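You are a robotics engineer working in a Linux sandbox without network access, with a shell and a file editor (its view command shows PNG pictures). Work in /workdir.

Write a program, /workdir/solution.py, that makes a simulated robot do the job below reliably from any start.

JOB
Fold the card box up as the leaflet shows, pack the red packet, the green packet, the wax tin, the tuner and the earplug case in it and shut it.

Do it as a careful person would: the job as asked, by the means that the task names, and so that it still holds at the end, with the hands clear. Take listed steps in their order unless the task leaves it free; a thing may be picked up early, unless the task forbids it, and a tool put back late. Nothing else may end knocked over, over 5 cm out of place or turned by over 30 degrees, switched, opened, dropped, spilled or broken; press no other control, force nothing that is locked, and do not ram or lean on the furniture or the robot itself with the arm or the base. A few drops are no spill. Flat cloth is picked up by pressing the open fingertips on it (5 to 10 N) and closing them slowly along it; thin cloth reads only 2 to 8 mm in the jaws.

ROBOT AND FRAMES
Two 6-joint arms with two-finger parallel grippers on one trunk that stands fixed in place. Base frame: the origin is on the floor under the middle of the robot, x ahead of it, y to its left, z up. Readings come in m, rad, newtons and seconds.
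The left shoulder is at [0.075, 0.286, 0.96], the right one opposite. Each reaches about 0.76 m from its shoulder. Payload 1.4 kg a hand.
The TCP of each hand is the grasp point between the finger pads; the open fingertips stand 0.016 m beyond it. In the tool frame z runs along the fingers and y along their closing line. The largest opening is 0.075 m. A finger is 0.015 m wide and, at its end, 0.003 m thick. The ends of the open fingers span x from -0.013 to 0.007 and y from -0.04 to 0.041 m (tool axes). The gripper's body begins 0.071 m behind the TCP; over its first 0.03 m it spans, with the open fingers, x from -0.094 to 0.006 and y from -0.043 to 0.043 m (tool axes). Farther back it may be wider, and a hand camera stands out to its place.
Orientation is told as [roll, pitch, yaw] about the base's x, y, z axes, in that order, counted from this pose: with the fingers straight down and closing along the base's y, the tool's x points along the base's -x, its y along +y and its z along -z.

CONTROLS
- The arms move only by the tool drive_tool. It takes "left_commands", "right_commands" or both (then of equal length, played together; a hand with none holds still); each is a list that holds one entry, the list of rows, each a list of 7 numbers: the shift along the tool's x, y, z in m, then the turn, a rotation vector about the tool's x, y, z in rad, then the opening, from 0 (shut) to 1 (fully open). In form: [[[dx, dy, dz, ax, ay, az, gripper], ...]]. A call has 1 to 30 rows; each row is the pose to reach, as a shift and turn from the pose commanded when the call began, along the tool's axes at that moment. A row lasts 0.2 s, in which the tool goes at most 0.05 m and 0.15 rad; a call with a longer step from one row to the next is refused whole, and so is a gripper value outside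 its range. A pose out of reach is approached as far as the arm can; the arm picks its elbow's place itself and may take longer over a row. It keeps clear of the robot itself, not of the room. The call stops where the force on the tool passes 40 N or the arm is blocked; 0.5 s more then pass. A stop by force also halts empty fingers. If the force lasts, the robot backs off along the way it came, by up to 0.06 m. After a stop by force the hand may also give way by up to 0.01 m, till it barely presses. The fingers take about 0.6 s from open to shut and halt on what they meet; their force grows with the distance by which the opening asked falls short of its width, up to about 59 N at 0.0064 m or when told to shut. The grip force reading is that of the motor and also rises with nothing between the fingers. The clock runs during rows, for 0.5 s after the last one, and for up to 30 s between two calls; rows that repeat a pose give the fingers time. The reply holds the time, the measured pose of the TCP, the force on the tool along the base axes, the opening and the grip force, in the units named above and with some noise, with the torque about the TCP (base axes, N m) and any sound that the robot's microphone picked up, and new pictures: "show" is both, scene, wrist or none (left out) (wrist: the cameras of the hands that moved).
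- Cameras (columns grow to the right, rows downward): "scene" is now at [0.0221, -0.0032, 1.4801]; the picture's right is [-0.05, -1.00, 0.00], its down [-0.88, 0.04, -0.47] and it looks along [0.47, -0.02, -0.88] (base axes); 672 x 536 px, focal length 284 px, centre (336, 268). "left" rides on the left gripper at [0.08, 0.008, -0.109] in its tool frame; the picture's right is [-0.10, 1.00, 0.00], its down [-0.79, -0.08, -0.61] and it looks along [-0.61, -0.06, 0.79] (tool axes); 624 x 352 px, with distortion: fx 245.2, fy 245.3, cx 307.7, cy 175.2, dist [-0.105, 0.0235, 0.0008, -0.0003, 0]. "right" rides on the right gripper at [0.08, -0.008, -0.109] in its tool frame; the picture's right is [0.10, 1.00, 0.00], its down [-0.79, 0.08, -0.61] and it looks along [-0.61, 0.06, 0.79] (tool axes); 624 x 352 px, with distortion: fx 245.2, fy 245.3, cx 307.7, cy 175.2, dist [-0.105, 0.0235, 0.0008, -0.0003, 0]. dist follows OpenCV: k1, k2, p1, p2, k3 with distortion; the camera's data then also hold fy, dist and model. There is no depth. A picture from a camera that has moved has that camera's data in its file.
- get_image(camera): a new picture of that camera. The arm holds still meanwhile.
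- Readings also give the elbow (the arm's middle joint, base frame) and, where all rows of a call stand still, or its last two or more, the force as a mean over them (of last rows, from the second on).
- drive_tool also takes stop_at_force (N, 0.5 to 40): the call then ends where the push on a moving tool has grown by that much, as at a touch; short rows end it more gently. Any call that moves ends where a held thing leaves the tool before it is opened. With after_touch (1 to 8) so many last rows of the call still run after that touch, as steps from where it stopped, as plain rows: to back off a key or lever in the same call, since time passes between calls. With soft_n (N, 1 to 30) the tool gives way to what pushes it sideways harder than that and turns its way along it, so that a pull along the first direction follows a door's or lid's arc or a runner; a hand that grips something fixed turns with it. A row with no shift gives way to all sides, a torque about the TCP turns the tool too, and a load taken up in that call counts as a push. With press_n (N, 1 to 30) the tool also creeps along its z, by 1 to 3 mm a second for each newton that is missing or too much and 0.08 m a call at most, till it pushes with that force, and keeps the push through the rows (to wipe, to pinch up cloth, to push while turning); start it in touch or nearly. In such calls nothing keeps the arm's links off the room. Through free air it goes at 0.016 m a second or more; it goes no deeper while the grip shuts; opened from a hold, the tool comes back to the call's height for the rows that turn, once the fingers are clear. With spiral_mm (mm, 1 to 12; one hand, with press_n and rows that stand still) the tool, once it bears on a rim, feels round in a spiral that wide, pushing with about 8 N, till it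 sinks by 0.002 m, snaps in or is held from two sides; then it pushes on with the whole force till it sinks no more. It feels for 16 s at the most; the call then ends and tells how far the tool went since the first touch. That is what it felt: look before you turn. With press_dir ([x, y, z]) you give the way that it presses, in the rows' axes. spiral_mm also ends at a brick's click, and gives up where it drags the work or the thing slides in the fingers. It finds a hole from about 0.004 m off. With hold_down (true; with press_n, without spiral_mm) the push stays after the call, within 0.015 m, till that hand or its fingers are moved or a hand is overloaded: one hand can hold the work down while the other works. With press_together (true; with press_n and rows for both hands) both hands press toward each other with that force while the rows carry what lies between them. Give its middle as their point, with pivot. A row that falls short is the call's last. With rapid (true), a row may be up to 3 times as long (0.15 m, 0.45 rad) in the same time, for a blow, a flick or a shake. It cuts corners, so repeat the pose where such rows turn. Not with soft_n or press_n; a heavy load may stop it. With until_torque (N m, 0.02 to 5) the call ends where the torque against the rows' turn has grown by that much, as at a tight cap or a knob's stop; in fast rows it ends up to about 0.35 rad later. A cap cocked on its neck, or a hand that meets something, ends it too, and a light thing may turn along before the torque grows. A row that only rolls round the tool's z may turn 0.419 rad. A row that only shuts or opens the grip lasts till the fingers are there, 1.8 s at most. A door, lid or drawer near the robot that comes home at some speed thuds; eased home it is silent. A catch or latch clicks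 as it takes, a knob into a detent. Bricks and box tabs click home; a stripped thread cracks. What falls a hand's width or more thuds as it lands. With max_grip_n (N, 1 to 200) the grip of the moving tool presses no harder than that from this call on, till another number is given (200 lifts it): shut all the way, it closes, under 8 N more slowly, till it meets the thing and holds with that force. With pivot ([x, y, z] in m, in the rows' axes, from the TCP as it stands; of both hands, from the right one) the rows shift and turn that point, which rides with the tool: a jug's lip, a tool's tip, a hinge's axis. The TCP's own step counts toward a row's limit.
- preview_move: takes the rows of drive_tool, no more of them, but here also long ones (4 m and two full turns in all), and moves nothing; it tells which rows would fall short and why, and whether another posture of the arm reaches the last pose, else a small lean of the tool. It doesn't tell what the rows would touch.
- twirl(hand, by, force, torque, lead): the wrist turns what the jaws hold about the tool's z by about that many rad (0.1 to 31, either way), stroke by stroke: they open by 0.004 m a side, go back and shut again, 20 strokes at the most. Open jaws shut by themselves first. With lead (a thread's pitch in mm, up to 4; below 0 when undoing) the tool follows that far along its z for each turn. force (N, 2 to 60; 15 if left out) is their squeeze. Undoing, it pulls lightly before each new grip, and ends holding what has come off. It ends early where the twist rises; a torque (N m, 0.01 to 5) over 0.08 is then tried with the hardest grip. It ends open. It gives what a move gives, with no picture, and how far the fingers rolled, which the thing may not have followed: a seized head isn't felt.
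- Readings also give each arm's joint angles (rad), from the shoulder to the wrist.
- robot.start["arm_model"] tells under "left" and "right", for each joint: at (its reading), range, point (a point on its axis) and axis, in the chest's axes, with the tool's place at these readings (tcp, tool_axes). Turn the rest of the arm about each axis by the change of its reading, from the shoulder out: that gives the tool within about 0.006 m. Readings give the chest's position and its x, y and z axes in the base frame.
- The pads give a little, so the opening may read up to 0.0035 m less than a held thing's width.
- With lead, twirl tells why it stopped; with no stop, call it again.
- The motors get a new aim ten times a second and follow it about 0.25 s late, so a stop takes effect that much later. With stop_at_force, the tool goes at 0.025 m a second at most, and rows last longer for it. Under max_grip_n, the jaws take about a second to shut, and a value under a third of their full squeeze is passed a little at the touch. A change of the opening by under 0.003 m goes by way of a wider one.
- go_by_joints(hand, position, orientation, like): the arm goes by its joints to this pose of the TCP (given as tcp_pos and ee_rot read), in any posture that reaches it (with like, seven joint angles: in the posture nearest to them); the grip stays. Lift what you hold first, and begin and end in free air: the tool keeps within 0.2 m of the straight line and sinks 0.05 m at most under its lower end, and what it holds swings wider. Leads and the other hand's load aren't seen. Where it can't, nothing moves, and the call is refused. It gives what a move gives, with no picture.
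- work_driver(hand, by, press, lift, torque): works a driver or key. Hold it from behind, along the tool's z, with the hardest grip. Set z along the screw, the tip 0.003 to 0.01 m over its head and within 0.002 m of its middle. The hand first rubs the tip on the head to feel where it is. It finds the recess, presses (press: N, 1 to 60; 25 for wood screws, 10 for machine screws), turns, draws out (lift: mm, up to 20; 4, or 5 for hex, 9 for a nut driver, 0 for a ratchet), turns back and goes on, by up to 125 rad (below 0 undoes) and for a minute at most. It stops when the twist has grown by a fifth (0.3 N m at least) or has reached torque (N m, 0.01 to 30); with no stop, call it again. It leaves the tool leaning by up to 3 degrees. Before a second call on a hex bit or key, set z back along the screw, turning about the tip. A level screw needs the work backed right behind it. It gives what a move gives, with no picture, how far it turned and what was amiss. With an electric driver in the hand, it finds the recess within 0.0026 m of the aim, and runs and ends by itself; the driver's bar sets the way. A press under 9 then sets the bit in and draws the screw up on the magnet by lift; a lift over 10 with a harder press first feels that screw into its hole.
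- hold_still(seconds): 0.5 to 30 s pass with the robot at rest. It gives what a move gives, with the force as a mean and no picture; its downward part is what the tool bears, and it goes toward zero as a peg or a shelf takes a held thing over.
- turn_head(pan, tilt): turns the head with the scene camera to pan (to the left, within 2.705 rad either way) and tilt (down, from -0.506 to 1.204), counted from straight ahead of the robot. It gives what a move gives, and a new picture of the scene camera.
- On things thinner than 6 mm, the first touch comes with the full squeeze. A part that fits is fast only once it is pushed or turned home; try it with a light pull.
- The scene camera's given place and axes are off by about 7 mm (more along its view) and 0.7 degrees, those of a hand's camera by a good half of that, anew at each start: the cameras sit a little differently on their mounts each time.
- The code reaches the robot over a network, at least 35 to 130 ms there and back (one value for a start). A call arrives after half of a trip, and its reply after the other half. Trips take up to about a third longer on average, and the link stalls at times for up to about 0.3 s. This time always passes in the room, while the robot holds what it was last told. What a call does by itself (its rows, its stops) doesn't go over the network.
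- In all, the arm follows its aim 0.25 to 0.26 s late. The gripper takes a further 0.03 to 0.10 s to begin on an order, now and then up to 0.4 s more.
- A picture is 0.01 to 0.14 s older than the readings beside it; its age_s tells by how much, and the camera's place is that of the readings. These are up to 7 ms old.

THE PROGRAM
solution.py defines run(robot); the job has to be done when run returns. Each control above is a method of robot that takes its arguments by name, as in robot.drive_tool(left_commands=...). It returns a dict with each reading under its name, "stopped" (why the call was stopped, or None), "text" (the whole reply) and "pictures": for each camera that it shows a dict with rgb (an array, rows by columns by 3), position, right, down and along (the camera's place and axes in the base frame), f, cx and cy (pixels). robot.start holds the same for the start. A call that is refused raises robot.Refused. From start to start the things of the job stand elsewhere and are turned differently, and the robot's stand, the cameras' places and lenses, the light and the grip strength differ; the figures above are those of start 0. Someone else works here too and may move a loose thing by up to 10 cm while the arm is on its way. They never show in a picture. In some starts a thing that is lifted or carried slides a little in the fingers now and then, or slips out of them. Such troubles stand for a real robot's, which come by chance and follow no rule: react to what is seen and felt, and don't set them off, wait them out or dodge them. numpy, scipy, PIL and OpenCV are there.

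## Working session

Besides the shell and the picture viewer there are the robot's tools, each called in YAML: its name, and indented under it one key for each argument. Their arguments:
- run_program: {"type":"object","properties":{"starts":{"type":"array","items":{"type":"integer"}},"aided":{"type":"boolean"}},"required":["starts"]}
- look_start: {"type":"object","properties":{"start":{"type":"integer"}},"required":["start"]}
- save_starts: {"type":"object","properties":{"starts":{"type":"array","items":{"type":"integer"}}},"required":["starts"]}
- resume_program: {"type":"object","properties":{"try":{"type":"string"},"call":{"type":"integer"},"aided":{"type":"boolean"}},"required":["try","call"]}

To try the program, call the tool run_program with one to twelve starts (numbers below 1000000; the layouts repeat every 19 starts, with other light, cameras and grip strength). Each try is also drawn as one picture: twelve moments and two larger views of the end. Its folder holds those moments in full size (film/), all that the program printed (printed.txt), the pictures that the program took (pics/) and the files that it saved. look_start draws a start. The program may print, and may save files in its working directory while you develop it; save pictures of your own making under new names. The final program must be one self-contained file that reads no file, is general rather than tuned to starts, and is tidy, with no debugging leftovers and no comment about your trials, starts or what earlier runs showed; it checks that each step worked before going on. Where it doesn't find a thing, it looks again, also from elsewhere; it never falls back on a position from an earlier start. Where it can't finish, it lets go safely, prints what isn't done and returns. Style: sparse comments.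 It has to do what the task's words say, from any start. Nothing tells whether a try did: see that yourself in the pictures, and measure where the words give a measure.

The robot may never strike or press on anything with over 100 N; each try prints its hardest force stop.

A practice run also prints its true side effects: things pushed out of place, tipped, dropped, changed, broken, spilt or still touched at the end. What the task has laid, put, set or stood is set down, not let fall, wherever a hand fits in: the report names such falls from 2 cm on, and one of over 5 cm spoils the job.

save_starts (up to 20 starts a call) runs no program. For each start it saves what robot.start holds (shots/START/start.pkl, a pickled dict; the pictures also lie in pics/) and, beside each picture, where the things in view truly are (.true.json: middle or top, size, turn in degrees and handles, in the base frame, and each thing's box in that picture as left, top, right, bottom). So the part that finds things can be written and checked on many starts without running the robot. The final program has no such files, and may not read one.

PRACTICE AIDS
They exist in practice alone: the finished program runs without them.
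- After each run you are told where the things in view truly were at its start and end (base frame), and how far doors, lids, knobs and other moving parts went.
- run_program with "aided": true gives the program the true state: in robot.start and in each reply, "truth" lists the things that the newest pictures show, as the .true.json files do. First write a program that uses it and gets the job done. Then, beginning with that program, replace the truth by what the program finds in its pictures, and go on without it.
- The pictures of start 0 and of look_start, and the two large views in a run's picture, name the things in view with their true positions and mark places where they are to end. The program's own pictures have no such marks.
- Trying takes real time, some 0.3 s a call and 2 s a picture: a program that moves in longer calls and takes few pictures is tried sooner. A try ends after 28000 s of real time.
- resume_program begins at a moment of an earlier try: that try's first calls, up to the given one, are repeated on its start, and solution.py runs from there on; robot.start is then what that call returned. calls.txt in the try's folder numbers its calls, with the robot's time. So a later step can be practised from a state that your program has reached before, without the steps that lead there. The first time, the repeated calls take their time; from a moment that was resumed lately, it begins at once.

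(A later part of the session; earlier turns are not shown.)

```bash
cd /workdir; ls; wc -l src/*.py; cat exp.py; cat dev.py
```

```text
L.sh
M.sh
T.sh
__pycache__
cal.pkl
cal8a.pkl
cal8b.pkl
col.py
dev.py
dry.py
exp.py
exp_cal.py
fit.py
kin.py
lib.py
lk.py
mont.py
old
pics
probe.pkl
probe2.pkl
runs
shots
solution.py
src
start0
stub.py
t10.py
t11.py
t12.py
t13.py
t14.py
t15.py
t2.py
t3.py
t7.py
t8.py
t9.py
view
vis.py
  184 src/p1_arm.py
  169 src/p2_motion.py
  131 src/p3_box.py
  209 src/p4_vision.py
   66 src/p4b_track.py
   85 src/p5_moves.py
   86 src/p5b_push.py
  440 src/p6_job.py
    8 src/p8_main.py
 1378 total
from dev import *
def dry(robot):
    J=begin(robot); J.box=Box(.37,.17,-97); J.clutter=Clutter.__new__(Clutter); J.clutter.distance=np.ones((200,260))
    J.fold_up(); J.shut()
def main(robot):
    J=begin(robot)
    J.prepare(); J.fold_up(); mark(J,'shut'); J.shut()
"""dev harness: loads src/*.py into one namespace, with logging"""
import glob, pickle, os, time, traceback
os.environ.setdefault('OPENBLAS_NUM_THREADS','1')
import numpy as np
np.set_printoptions(suppress=True,precision=1,linewidth=250)
_log=None; T0=time.time()
def note(*a):
    global _log
    a=[round(float(x),2) if isinstance(x,(float,np.floating)) else x for x in a]
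    if os.getcwd()=='/workdir': print(*a); return
    if _log is None: _log=open('log.txt','w')
    print(*a,file=_log,flush=True)
for f in sorted(glob.glob('/workdir/src/p*.py')): exec(compile(open(f).read(),f,'exec'))
SHORT={'left wing':'lw','right wing':'rw','right front ear':'rfe','left front ear':'lfe','right back ear':'rbe','left back ear':'lbe','right side':'rs','left side':'ls'}
MINE={'wall top':'top','inner wall':'inner','front wall':'front','back wall':'back','lid flap':'flap','left lid wing':'left wing','right lid wing':'right wing'}
class Spy:
    """wraps the robot: counts calls and keeps the truth"""
    gauge=None; zt=(0,0)
    def __init__(s,robot):
        s.robot=robot; s.start=robot.start; s.Refused=robot.Refused; s.n=0; s.hist=[]; s.true={}; s.seen={}; s.shown={}; s.things={}; s.take(robot.start)
    def take(s,r):
        for t in r.get('truth',[]):
            s.things[t['name']]=t
            if t['name']=='card box': s.true.update(x=t['centre'][0],y=t['centre'][1],yaw=t['yaw']); s.zt=(t['centre'][2]*1e3-721.5,t['tilt'])
            elif 'now' in t: n=t['name'][9:]; n=MINE.get(n,n); s.true[n]=t['now']; s.seen[n]=s.n
    def news(s):
        o=[]; d=dict(s.true)
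        if 'x' in d: d.update(x=d['x']*1e3,y=d['y']*1e3,z=s.zt[0],tilt=s.zt[1])
        for k,v in d.items():
            if abs(v-s.shown.get(k,0))>(6 if k in 'xy' else 2.1): s.shown[k]=v; o.append(f"{SHORT.get(k,k)}={v:.0f}")
        return ' '.join(o)
    def setgauge(s,box): s.gauge=(vec(s.true['x'],s.true['y'],0),vec(box['x'],box['y'],0),box['yaw']-s.true['yaw'])
    def box(s):
        b=Box(**s.true)
        if s.gauge is None: return b
        a,c,d=s.gauge;p=c+rz(d)@(vec(b['x'],b['y'],0)-a)
        return b.changed(dict(x=p[0],y=p[1],yaw=b['yaw']+d))
    def __getattr__(s,k):
        def f(**kw):
            s.n+=1; r=getattr(s.robot,k)(**kw); s.take(r); return r
        return f
JOB=[]; MODE=['true']; _tr=None
_drive=Hands.drive
def drive(s,rows,options):
    global _tr
    try: return _drive(s,rows,options)
    finally:
        if MODE[0]!='dry' and JOB and JOB[0].box:
            r=s.reply; b=JOB[0].box; Y=rz(b['yaw']); o=[]; f=lambda v,k: ','.join(f'{x:.{k}f}' for x in v)
            extra=[l[:160] for l in r['text'].split('\n') if l and not l.startswith(('left_','right_','t:','chest','head','left joints','right joints','stops so'))]
            for h in rows:
                p,R=s.pose(h); o.append(f"{h[0]}({f((p+R[:,2]*FINGERTIP-b.at(0,0,0))@Y*1e3,0)}) e({f((p-s.aim(h)[0])@Y*1e3,0)}) F({f(r[h+'_wrist_force']@Y,0)}) g{s.gap(h)*1e3:.1f}/{s.squeeze(h):.0f}")
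            _tr=_tr or [open('trace.txt','w'),{}]; old=s.robot.shown; s.robot.shown=_tr[1]
            print(s.robot.n,where()[-1],*o,s.robot.news(),*extra,file=_tr[0],flush=True); s.robot.shown=old
Hands.drive=drive
def trace(e): return [f'{f.name}:{f.lineno}' for f in traceback.extract_tb(e.__traceback__) if f.filename[-12:-10]!='p2' and '/src/' in f.filename][-3:]
def where(): return [f'{f.name}:{f.lineno}' for f in traceback.extract_stack() if any(k in f.filename for k in('p4_','p6','p7','p8','exp'))]
def mark(J,what):
    if MODE[0]=='dry': return
    R=J.robot
    if R.gauge is None and 'x' in R.true: R.setgauge(J.box)
    pickle.dump(({k:v for k,v in J.hands.__dict__.items() if k not in('robot','reply')},{k:v for k,v in J.__dict__.items() if k not in('robot','hands')},(R.true,R.gauge,R.things)),open(f'state{R.n}.pkl','wb'))
    note(f'@{R.n}',what.replace('folding the ',''))
def begin(robot,run=None,n=0):
    J=Job(robot); JOB[:]=[J]
    if run:
        h,j,(true,robot.gauge,things)=pickle.load(open(glob.glob(f'/workdir/runs/{run}')[0]+f'/state{n}.pkl','rb'))
        J.hands.__dict__.update(h); J.__dict__.update(j); robot.true={**true,**robot.true}; robot.things={**things,**robot.things}; robot.n=n; robot.news()
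        if MODE[0]=='dry': robot.robot.at={h:(*J.hands.sent[h],J.hands.opening[h]) for h in J.hands.sent}; J.hands.reply=robot.robot.reply()
    return J
_look=Bench.look; _watch=Bench.watch
def watch(s):
    views=_watch(s)
    if MODE[0]!='dry':
        R=s.robot
        pickle.dump(dict(views=[dict(png=cv2.imencode('.png',s.hands.shots[k]['rgb'])[1],meta={a:b for a,b in s.hands.shots[k].items() if a!='rgb'},eye=v.eye,axes=v.axes,hidden=np.packbits(v.hidden>0)) for k,v in zip(('scene','right','left'),views)],
            prior=LOOK[0],changes=LOOK[1],true=R.box().state if R.true else None,fresh=[k for k,n in R.seen.items() if n>R.n-4],things=R.things,gauge=R.gauge),open(f'look{R.n:03d}.pkl','wb'))
    LOOK[2:]=[views]; return views
Bench.watch=watch; LOOK=[None,None]
_picture=Hands.picture
def picture(s,name):
    v=_picture(s,name); Hands.shots[name]=s.reply['pictures'][name]; return v
Hands.picture=picture; Hands.shots={}
def look(s,changes=None,**k):
    R=s.robot; LOOK[:]=[s.box.state,changes]; old=s.box
    if MODE[0]=='dry':
        s.watch(); s.expect(changes or {})
        if s.box['front']>50: s.hands.clicks=2
        return
    if MODE[0]=='eye': _look(s,changes,**k)
    else:
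        views=s.watch(); R.true.update({k:v for k,v in (changes or {}).items() if R.seen.get(k,0)<R.n-6})
        s.box=refine(views[:1],R.box(),{'x':.01,'y':.01,'yaw':3},(4,3,2))
    if R.true:
        t=R.box(); d={k:(s.box[k]-t[k])*(1e3 if k in 'xy' else 1) for k in t.state if k in PLACE or R.seen.get(k,0)>R.n-4}
        note('  >',R.news(),*[f'!{SHORT.get(k,k)}{v:+.0f}' for k,v in d.items() if abs(v)>(2.5 if k in PLACE else 5)],*[f'?{SHORT.get(k,k)}{s.box[k]:.0f}' for k in changes or {} if k not in d])
    else: note('  >',*[f"{SHORT.get(k,k)}={v*(1e3 if k in 'xy' else 1):.0f}" for k,v in s.box.state.items() if abs(v-old[k])>(.008 if k in 'xy' else 4)])
Bench.look=look
class Fake:
    class Refused(Exception): pass
    def __init__(s):
        s.at={h:(vec(.3,y,.9),DOWN,.075) for h,y in(('left',.4),('right',-.4))}; s.start=s.reply(); s.rows=0; s.arms={h:Arm(h) for h in s.at}
        s.start['pictures']=pickle.load(open('/workdir/shots/0/start.pkl','rb'))['pictures']; s.held=.002
    def reply(s):
        r={'text':'','stopped':None}
        for h,(p,R,g) in s.at.items(): r.update({h+'_tcp_pos':p,h+'_ee_rot':Rotation.from_matrix(R@DOWN).as_euler('xyz'),h+'_finger_gap':.05 if abs(g-.02)<1e-6 else g if g>1e-6 else s.held,h+'_gripper_force':0,h+'_wrist_force':np.zeros(3)})
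        return r
    def drive_tool(s,**k):
        rows={h:k.get(h+'_commands',[[]])[0] for h in s.at}; at0=dict(s.at); m=(1,); near=(1,)
        for i in range(max(map(len,rows.values()))):
            s.rows+=1
            for h,(p,R,g) in at0.items():
                if rows[h]:
                    r=rows[h][i]; s.at[h]=(p+R@r[:3],R@rotv(r[3:6]),r[6]*.075)
                    if s.at[h][0][2]>.728: m=min(m,(round(s.arms[h].room(*s.at[h]),3),h,i))
            a,b=(s.arms[h].spheres(*s.at[h]) for h in s.at); d=(np.linalg.norm(a[:,None,:3]-b[None,:,:3],axis=2)-a[:,None,3]-b[None,:,3]); near=min(near,(round(d.min(),3),*map(int,np.unravel_index(d.argmin(),d.shape)),i))
        if m[0]<.002: print('ROOM',*m,where()[-2:])
        if near[0]<.02: print('NEAR',*near,where()[-2:])
        return s.reply()
    def hold_still(s,**k): return s.reply()
```

View /workdir/view/m.png

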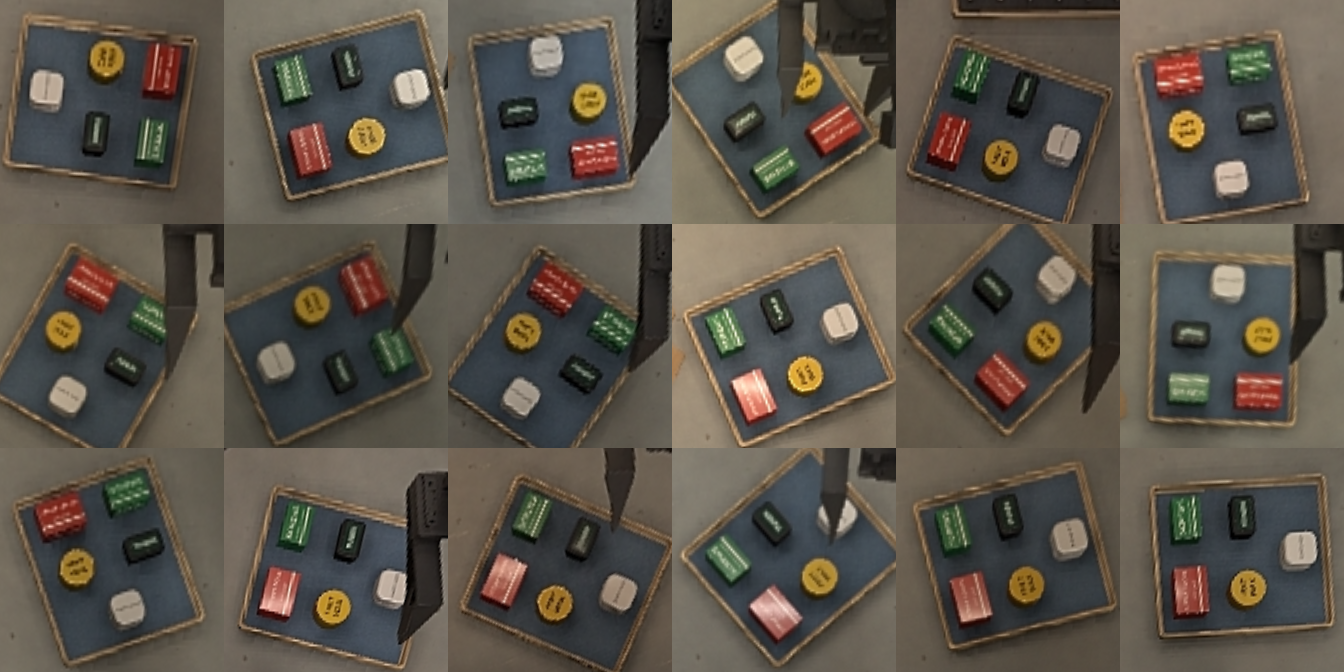

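```bash
cd /workdir; cat src/p1_arm.py src/p2_motion.py src/p3_box.py
```

```text
"""Fold a card mailer box from its flat blank, pack five things in it and shut it."""
import collections
import contextlib
import functools
import itertools
import re

import cv2
import numpy as np
from scipy.ndimage import gaussian_filter1d
from scipy.optimize import least_squares
from scipy.spatial import ConvexHull
from scipy.spatial.transform import Rotation

TABLE = 0.72
TABLE_FROM = 0.275
FINGERTIP = 0.016
OPENING = 0.075
UP = np.array([0.0, 0.0, 1.0])
DOWN = np.diag([-1.0, 1.0, -1.0])
LIMITS = np.array([[-2.583, 3.019], [-1.535, 2.059], [0.035, 3.054],
                   [-1.535, 1.535], [0.035, 3.106], [-2.059, 2.059]])
STIFFNESS = np.array([80.0, 80.0, 85.0, 12.0, 11.0, 11.0])


class Trouble(Exception):
    """An attempt at a step did not work."""


class Failure(Exception):
    """A step cannot be done."""


def vec(*v):
    return np.array(v, float)


def unit(v):
    return v / np.linalg.norm(v, axis=-1, keepdims=True)


def rotv(v):
    return cv2.Rodrigues(np.asarray(v, float))[0]


def rotvec(R):
    return Rotation.from_matrix(R).as_rotvec()


def rx(deg):
    return rotv([np.radians(deg), 0, 0])


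def ry(deg):
    return rotv([0, np.radians(deg), 0])


def rz(deg):
    return rotv([0, 0, np.radians(deg)])


def wrap(deg, period=360):
    return (deg + period / 2) % period - period / 2


def cross(a, b):
    return vec(a[1] * b[2] - a[2] * b[1], a[2] * b[0] - a[0] * b[2], a[0] * b[1] - a[1] * b[0])


class Arm:
    """Kinematics of one arm, and the difference between where it reads and where it is."""

    # joint offsets, base shift, base tilt, sag of the joints, camera shift, camera turn
    PRIOR = np.r_[[0] * 11, 0.01, 0.015, 0.05, 0.1, 0.1, [0] * 6]
    SPREAD = np.r_[[0.04] * 6, [0.02] * 3, [0.005] * 2, 0.008, 0.01, 0.03, 0.04, 0.1, [0.005] * 3, [0.007] * 3]

    def __init__(self, name):
        self.name = name
        self.side = 1.0 if name == 'left' else -1.0
        self.base = vec(0.06, 0.3 * self.side, 0.96)
        self.error, self.mount, self.hidden = self.PRIOR.copy(), None, 0

    @property
    def root(self):
        return self.base + self.error[6:9]

    def bearing(self, p):
        return np.degrees(np.arctan2(p[1] - self.root[1], p[0] - self.root[0]))

    def joints(self, p, R):
        """Joint angles for a read pose, and their margin to the limits."""
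        wrist = p - R @ [0.044, 0, 0.1663] - self.base
        az = np.arctan2(wrist[1], wrist[0])
        out, z = vec(np.cos(az), np.sin(az), 0), R[:, 2]
        lean = np.arcsin(max(-1, min(1, z[1] * out[0] - z[0] * out[1])))
        pitch = np.arctan2(z @ out, z[2]) % (2 * np.pi)
        u, v = wrist @ out - 0.02 - 0.074 * np.sin(pitch), wrist[2] - 0.074 * np.cos(pitch)
        c = (u * u + v * v - 0.264 ** 2 - 0.2523 ** 2) / (2 * 0.264 * 0.2523)
        bend = np.arccos(max(-1, min(1, c)))
        lift = np.arctan2(u, v) - np.arctan2(0.2523 * np.sin(bend), 0.264 + 0.2523 * np.cos(bend))
        x = np.cos(pitch) * out - np.sin(pitch) * UP
        roll = np.arctan2(cross(x, R[:, 0]) @ z, x @ R[:, 0])
        q = vec(-self.side * az, lift, bend + 0.2402, pitch - lift - bend - 0.2402,
                np.pi / 2 + self.side * lean, -self.side * roll)
        return q, min((q - LIMITS[:, 0]).min(), (LIMITS[:, 1] - q).min(), (0.99 - c) * 2)

    def chain(self, q):
        """Tool pose and the places of shoulder, elbow and both wrist joints."""
        out = vec(np.cos(q[0]), -self.side * np.sin(q[0]), 0)

        def way(a):
            return np.sin(a) * out + np.cos(a) * UP
        shoulder = self.base + 0.02 * out
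        elbow = shoulder + 0.264 * way(q[1])
        fore = elbow + 0.2523 * way(q[1] + q[2] - 0.2402)
        pitch, lean = q[1] + q[2] + q[3], self.side * (q[4] - np.pi / 2)
        wrist = fore + 0.074 * way(pitch)
        z = np.cos(lean) * way(pitch) + np.sin(lean) * cross(UP, out)
        x = rotv(-self.side * q[5] * z) @ way(pitch + np.pi / 2)
        R = np.array([x, cross(z, x), z]).T
        return wrist + R @ [0.044, 0, 0.1663], R, (shoulder, elbow, fore, wrist)

    def levers(self, q):
        """Lever of the hand's weight about each joint but the first."""
        _, R, (shoulder, elbow, fore, wrist) = self.chain(q)
        across = cross(UP, unit(shoulder - self.base))
        weight = wrist + R @ [0.015, 0, 0.06]
        axes = (across, across, across, self.side * cross(unit(wrist - fore), across), -self.side * R[:, 2])
        return np.array([-cross(a, weight - at)[2] for a, at in zip(axes, (shoulder, elbow, fore, wrist, wrist))])

    def placed(self, q, levers, error):
        p, R, _ = self.chain(q + error[:6] + np.r_[0, error[11:16] * levers])
        tilt = rotv([error[9], error[10], 0])
        return self.base + tilt @ (p - self.base) + error[6:9], tilt @ R

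    def camera(self, p, R, error):
        return p + R @ (self.mount[0] + error[16:19]), R @ rotv(error[19:]) @ self.mount[1]

    def real(self, p, R):
        q = self.joints(p, R)[0]
        return self.placed(q, self.levers(q), self.error)

    def read(self, p, R):
        tilt = rotv([self.error[9], self.error[10], 0]).T
        q = self.joints(self.base + tilt @ (p - self.error[6:9] - self.base), tilt @ R)[0] - self.error[:6]
        return self.chain(q - np.r_[0, self.error[11:16] * self.levers(q)])[:2]

    def margin(self, p, R):
        return min(self.joints(p - self.error[6:9], R)[1] + 0.02, self.joints(*self.read(p, R))[1])

    def pushing(self, pose, force, at, torque=np.zeros(3)):
        """The pose to command so that the soft arm stays at this one while it pushes with a force at a point."""
        q = self.joints(*pose[:2])[0]
        (p, R, _), give = self.chain(q), np.zeros(6)
        for j, step in enumerate(np.eye(6) * 1e-5):
            moved, turned, _ = self.chain(q + step)
            spin = rotvec(turned @ R.T)
            give[j] = (force @ (moved - p + cross(spin, at - p)) + torque @ spin) / 1e-5 / STIFFNESS[j]
        return (*self.chain(q + give)[:2], pose[2])

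    def spheres(self, p, R, gap):
        """Rows of x, y, z and radius that cover the hand (but for its fingertips) and the forearm."""
        y = gap / 2
        hand = [(x, s * w, z, r) for s in (1, -1) for x, w, z, r in (
            (-0.002, y + 0.007, -0.035, 0.008), (-0.045, y + 0.007, -0.035, 0.008),
            (-0.008, y + 0.014, -0.06, 0.015), (-0.08, y + 0.01, -0.065, 0.015),
            (-0.01, 0.027, -0.086, 0.018), (-0.044, 0.027, -0.086, 0.018), (-0.078, 0.027, -0.086, 0.018))]
        hand += [(-0.044, 0, z, 0.03) for z in (-0.11, -0.14, -0.175)]
        hand = np.array(hand + [(0.088, 0.008 * self.side, -0.12, 0.024), (0.04, 0, -0.135, 0.01)])
        hand[:, :3] = hand[:, :3] @ R.T + p
        shoulder, elbow, fore, wrist = self.chain(self.joints(p, R)[0])[2]
        motor = wrist + 0.07 * cross(unit(wrist - fore), cross(UP, unit(shoulder - self.base)))
        links = [[*(fore + (elbow - fore) * t), 0.038] for t in np.arange(0, 1, 0.15)]
        return np.vstack([hand, [*motor, 0.038], [*wrist, 0.038], links])

    def room(self, p, R, gap=OPENING):
        """Clearance of the arm from the table and from the robot's stand."""
        x, _, z, r = self.spheres(*self.read(p, R), gap).T
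        stand = np.hypot(np.maximum(x - 0.168, 0), np.maximum(z - 0.865, 0)) - r
        return min(stand.min(), (self.spheres(p, R, gap)[:, 2] - r - TABLE).min())

    def ease(self, pose):
        """Below nought where a pose cannot be had, 1 where it is well clear of all limits."""
        return min(1, self.margin(*pose[:2]) / 0.15, (self.room(*pose) - 0.01) / 0.025)


# place, heading and lean of a parked hand
WATCH = {'left': ((0.29, 0.43, 0.9), -58, 28), 'right': ((0.27, -0.16, 0.92), 70, 34)}
ASIDE = {'left': ((0.25, 0.52, 0.95), 45, 0), 'right': ((0.3, -0.47, 0.93), -20, 0)}


class Hands:
    """Moves the hands to real poses; a pose is (TCP, tool axes, opening in m)."""

    def __init__(self, robot):
        self.robot = robot
        self.reply, self.carrying = robot.start, False
        self.arms = {h: Arm(h) for h in ('left', 'right')}
        self.sent = {h: self.reading(h) for h in self.arms}
        self.opening = {h: min(OPENING, self.gap(h)) for h in self.arms}
        self.lost, self.clicks, self.head = set(), 0, None
        for h, arm in self.arms.items():
            view, (p, R) = View(robot.start['pictures'][h]), self.reading(h)
            arm.mount = R.T @ (view.eye - p), R.T @ view.axes

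    def reading(self, h):
        return vec(*self.reply[h + '_tcp_pos']), Rotation.from_euler('xyz', self.reply[h + '_ee_rot']).as_matrix() @ DOWN

    def pose(self, h):
        return self.arms[h].real(*self.reading(h))

    def aim(self, h):
        return (*self.arms[h].real(*self.sent[h]), self.opening[h])

    def gap(self, h):
        return self.reply[h + '_finger_gap']

    def squeeze(self, h):
        return self.reply[h + '_gripper_force']

    def rows(self, paths, speed, turn):
        rows = {h: [] for h in paths}
        last = {h: self.aim(h) for h in paths}
        for i in range(max(map(len, paths.values()))):
            goal = {h: path[min(i, len(path) - 1)] for h, path in paths.items()}
            spin = {h: rotvec(last[h][1].T @ goal[h][1]) for h in paths}
            time = max(max(np.linalg.norm(goal[h][0] - last[h][0]) / speed, np.linalg.norm(spin[h]) / turn) for h in paths)
            count = max(1, int(np.ceil(time / 0.2)))
            for h in paths:
                (p, R, gap), (q, _, to) = last[h], goal[h]
                rows[h] += [(p + (q - p) * t, R @ rotv(spin[h] * t), gap + (to - gap) * t)
                            for t in np.arange(1, count + 1) / count]
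            last = goal
        return rows

    def move(self, paths, speed=0.2, turn=0.65, wait=0, anyhow=False, **options):
        """Drive the hands through their lists of poses."""
        rows = {h: part + part[-1:] * wait for h, part in self.rows(paths, speed, turn).items()}
        for h in rows:
            if not anyhow and min(self.arms[h].margin(p, R) for p, R, _ in rows[h]) < min(-0.01, self.arms[h].margin(*self.aim(h)[:2]) - 0.02):
                note('unreachable', *[(i, len(rows[h]), p * 1e3, np.degrees(self.arms[h].joints(p, R)[0])) for i, (p, R, _) in enumerate(rows[h]) if self.arms[h].margin(p, R) < -0.01][:1])
                raise Trouble(f'the {h} hand cannot reach')
        for i in range(0, len(rows[h]), 30):
            stopped = self.drive({h: [(*self.arms[h].read(p, R), gap) for p, R, gap in part[i:i + 30]]
                                  for h, part in rows.items()}, options)
            if stopped and 'left the tool' in stopped and not self.carrying:
                row = re.search(r'in row (\d+)', self.reply['text'])
                done = min(i + (int(row[1]) if row else 30), len(rows[h]) - 1)
                return self.move({h: part[done:] for h, part in rows.items()}, 0.2, 0.65, **options)
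            if stopped:
                raise Trouble(stopped)

    def drive(self, rows, options):
        commands = {}
        for h, part in rows.items():
            p0, R0 = self.sent[h]
            commands[h + '_commands'] = [[np.r_[R0.T @ (p - p0), rotvec(R0.T @ R), np.clip(gap / OPENING, 0, 1)].tolist()
                                          for p, R, gap in part]]
        try:
            self.reply = self.robot.drive_tool(**commands, **options)
        except self.robot.Refused as refusal:
            raise Trouble(f'a move was refused: {refusal}')
        for h, part in rows.items():
            self.sent[h], self.opening[h] = part[-1][:2], part[-1][2]
        self.listen()
        stopped = 'a move fell short' if 'out of reach' in self.reply['text'] else self.reply['stopped']
        if stopped:
            self.sent = {h: self.reading(h) for h in self.arms}
            self.lost = set(self.arms)
        return stopped

    def listen(self):
        self.clicks += ''.join(re.findall(r'heard.*', self.reply['text'])).count('click')

    def hold(self, seconds):
        self.reply = {**self.reply, **self.robot.hold_still(seconds=seconds)}
        self.listen()

    def go(self, h, *poses, **options):
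        return self.move({h: poses}, **options)

    def travel(self, h, pose, over=0.08, **options):
        """Go to a pose through free air, turning as the joints allow and keeping the TCP over a height."""
        arm, ends = self.arms[h], []
        for p, R, gap in (self.aim(h), pose):
            rise = max(0, TABLE + over - p[2])
            while rise > 0 and arm.margin(p + rise * UP, R) < 0.02:
                rise -= 0.01
            ends.append((p + max(0, rise) * UP, R, gap))
        a, b = (arm.joints(*arm.read(p, R))[0] for p, R, _ in ends)
        path = []
        for t in np.linspace(0, 1, int(np.abs(b - a).max() / 0.25) + 2)[1:-1]:
            p, R = arm.real(*arm.chain(a + (b - a) * t)[:2])
            dip = max(0, min(end[0][2] for end in ends) - p[2])
            path.append((p + dip * UP if arm.margin(p + dip * UP, R) > 0 else p, R, pose[2]))
        self.go(h, ends[0], *path, ends[1], pose, **options)

    def settle(self, h, pose, within=0.001):
        """Go to a pose and take out what the joints' friction leaves; returns the pose commanded."""
        p, R, gap = pose
        self.go(h, pose, speed=0.1)
        for _ in range(4):
            at, axes = self.pose(h)
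            if np.linalg.norm(pose[0] - at) < within:
                break
            p, R = p + 0.7 * (pose[0] - at), rotv(0.7 * rotvec(pose[1] @ axes.T)) @ R
            self.go(h, (p, R, gap))
        return p, R, gap

    def park(self, h, aside=False):
        """Put a hand where its camera watches the work, or right out of the way."""
        p, heading, lean = (ASIDE if aside else WATCH)[h]
        pose = vec(*p), rz(heading) @ ry(-lean) @ DOWN, OPENING
        if np.linalg.norm(self.aim(h)[0] - p) > 0.0005:
            self.travel(h, pose, 0.14)
        if h in self.lost:
            # After a stop only a move by joints makes the commanded pose known again.
            p, R = self.sent[h] = self.arms[h].read(*pose[:2])
            try:
                self.reply = {**self.reply, **self.robot.go_by_joints(
                    hand=h, position=p.tolist(), orientation=Rotation.from_matrix(R @ DOWN).as_euler('xyz').tolist())}
                self.lost.discard(h)
            except self.robot.Refused:
                self.sent[h] = self.reading(h)

    def withdraw(self):
        """Let go and get both hands clear, from wherever they are."""
        low = sorted((h for h in self.arms if np.linalg.norm(self.pose(h)[0] - WATCH[h][0]) > 0.03), reverse=True)
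        for h in low:
            pose = *self.pose(h), min(OPENING, self.gap(h) + 0.02)
            for path in ([pose] * 4, [backed(pose, 0.04)], [raised(backed(pose, 0.04), 0.05)]):
                with contextlib.suppress(Trouble):
                    self.go(h, *path, speed=0.08, anyhow=True)
        for h in ('right', 'left') * 2:
            with contextlib.suppress(Trouble):
                self.park(h)

    def camera(self, h, p, R):
        """Where a hand's camera really is at a read pose."""
        arm = self.arms[h]
        return arm.camera(*arm.real(p, R), arm.error)

    def picture(self, name):
        self.reply = {**self.reply, **self.robot.get_image(camera=name)}
        view = View(self.reply['pictures'][name])
        if name in self.arms:
            view.eye, view.axes = self.camera(name, *self.reading(name))
            view.hidden = view.hidden + self.arms[name].hidden
        elif self.head:
            view.eye, view.axes = self.head
        for h in self.arms.keys() - {name}:
            view.hide(self.arms[h].spheres(*self.pose(h), self.gap(h)))
        return view


def mirrored(half):
    return half + [(-x, y) for x, y in half[::-1]]


def panel_table():
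    """Each panel of the blank: parent, a point on its crease, the way it lies from there, outline (mm)."""
    table = {
        'floor': (None, (0, 0), (0, 1), mirrored([(91.5, -71.5), (91.5, 71.5)])),
        'front': ('floor', (0, -71.5), (0, -1), mirrored([(89.5, -116.5), (89.5, -71.5)])),
        'top': ('front', (0, -116.5), (0, -1), mirrored([(89, -123.5), (89, -116.5)])),
        'inner': ('top', (0, -123.5), (0, -1), mirrored(
            [(33, -166), (36, -169), (65, -169), (68, -166), (86.5, -166), (89, -123.5)])),
        'back': ('floor', (0, 71.5), (0, 1), mirrored([(89.5, 71.5), (89.5, 116.5)])),
        'lid': ('back', (0, 116.5), (0, 1), mirrored([(86.5, 116.5), (86.5, 249.5)])),
        'flap': ('lid', (0, 249.5), (0, 1), mirrored([(83, 249.5), (69, 287)]))}
    for s, side in ((1, 'right'), (-1, 'left')):
        for name, parent, (x, y), (u, v), outline in (
                ('side', 'floor', (91.5, 0), (1, 0), [(91.5, -68.5), (136.5, -68.5), (136.5, 68.5), (91.5, 68.5)]),
                ('front ear', side + ' side', (115, -68.5), (0, -1),
                 [(94.5, -126.5), (125.5, -126.5), (135, -107), (135, -68.5), (94.5, -68.5)]),
                ('back ear', side + ' side', (115, 68.5), (0, 1),
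                 [(94.5, 68.5), (135, 68.5), (135, 101), (123.5, 120.7), (94.5, 120.7)]),
                ('wing', 'lid', (86.5, 190), (1, 0),
                 [(86.5, 121), (100, 129), (110, 140), (118, 152), (124.5, 167), (124.5, 229), (86.5, 242.7)])):
            table[f'{side} {name}'] = (parent, (s * x, y), (s * u, v), [(s * a, b) for a, b in outline[::s]])
    return {name: (parent, vec(*at, 0) / 1000, vec(*way, 0), np.array(outline) / 1000)
            for name, (parent, at, way, outline) in table.items()}


PANELS = panel_table()
CARD = 0.003


def edge_points(name, step=0.005):
    """Points on a panel's free edges and on its crease: place, outward way, whether on the crease."""
    parent, at, way, outline = PANELS[name]
    rows = []
    for a, b in zip(outline, np.roll(outline, -1, 0)):
        length, along = np.linalg.norm(b - a), unit(b - a)
        out = vec(along[1], -along[0], 0)
        if any(p == name and w @ out > 0.999 for p, _, w, _ in PANELS.values()):
            continue
        crease = parent is not None and way @ out < -0.999
        rows += [[*(a + along * s), 0, *out, crease] for s in np.arange(0.003, length - 0.002, step)]
    return np.array(rows).reshape(-1, 7)


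def lineage(name):
    return [name] + lineage(PANELS[name][0]) if name else []


EDGES = {name: edge_points(name) for name in PANELS}
BOUNDS = {name: ConvexHull(panel[3]).equations for name, panel in PANELS.items()}
HANGS_ON = {name: np.array([name in lineage(other) for other in PANELS]) for name in PANELS}


class Box:
    """Where the floor lies (x, y in m; yaw in degrees) and how far each crease is folded (degrees)."""

    def __init__(self, x, y, yaw, **folds):
        self.state = {'x': x, 'y': y, 'yaw': yaw, **dict.fromkeys(PANELS, 0.0), **folds}
        self.frames = {'floor': (vec(x, y, TABLE + CARD / 2), rz(yaw))}

    def __getitem__(self, key):
        return self.state[key]

    def changed(self, changes):
        return Box(**{**self.state, **changes})

    @property
    def place(self):
        return vec(self['x'], self['y'], self['yaw'])

    def rim(self):
        """Points along the free edges, in the floor's frame."""
        home = self.changed({'x': 0, 'y': 0, 'yaw': 0})
        frames = ((home.frame(name), e[e[:, 6] == 0, :3]) for name, e in EDGES.items())
        return np.vstack([points @ R.T + p for (p, R), points in frames])[::7]

    def frame(self, name='floor'):
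        """Shift and turn that take a panel from the flat blank to where it is."""
        if name not in self.frames:
            parent, at, way, _ = PANELS[name]
            (p, R), fold = self.frame(parent), rotv(cross(way, UP) * np.radians(self[name]))
            self.frames[name] = p + R @ (at - fold @ at), R @ fold
        return self.frames[name]

    def corners(self, name):
        p, R = self.frame(name)
        return PANELS[name][3] @ R[:, :2].T + p

    def motion(self, key, points, panels):
        """How points on these panels move as one figure of the state grows."""
        if key in ('x', 'y'):
            return np.eye(3)['xy'.index(key)]
        if key == 'yaw':
            return np.radians(np.cross(UP, points - self.at(0, 0, 0)))
        (p, R), (_, at, way, _) = self.frame(key), PANELS[key]
        return np.radians(np.cross(R @ cross(way, UP), points - p - R @ at)) * HANGS_ON[key][panels, None]

    def at(self, x, y, z):
        """A point given in mm from the floor's middle, z from the table."""
        return vec(self['x'], self['y'], TABLE) + rz(self['yaw']) @ vec(x, y, z) / 1000

    def edges(self, eye):
        """Edge points seen from a place: point, outward way, way along, whether a crease, whether on the outline, panel."""
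        parts = []
        for i, (name, e) in enumerate(EDGES.items()):
            p, R = self.frame(name)
            face = np.tile(R[:, 2] * np.sign((eye - p) @ R[:, 2]) * CARD / 2, (len(e), 1))
            parts.append((e[:, :3] @ R.T + p + face, face, e[:, 3:6] @ R.T, e[:, [4, 3, 5]] * [-1, 1, 1] @ R.T, e[:, 6] > 0, np.full(len(e), i)))
        points, face, out, along, crease, panel = map(np.concatenate, zip(*parts))
        seen = self.depth(eye, points) > 1 - 0.004 / np.linalg.norm(points - eye, axis=1)
        behind = 2 * face * ((((eye - points) * out).sum(1) > 0) & (points[:, 2] > TABLE + FLATZ))[:, None]
        outline = np.isinf(self.depth(eye, points - behind + 0.008 * out)) & ~crease
        return [part[seen] for part in (points - behind * outline[:, None], out, along, crease, outline, panel)]

    def depth(self, eye, points):
        """How far along the rays from the eye to these points the card is met first."""
        nearest = np.full(len(points), np.inf)
        for name in PANELS:
            p, R = self.frame(name)
            start, rays = (eye - p) @ R, (points - eye) @ R
            t = -start[2] / (rays[:, 2] + 1e-12)
            met = (start + t[:, None] * rays) * [1, 1, 0] + UP
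            hit = ((BOUNDS[name] @ met.T).max(0) < 0) & (t > 0)
            nearest[hit] = np.minimum(nearest[hit], t[hit])
        return nearest
FLATZ = 1.5 * CARD
```

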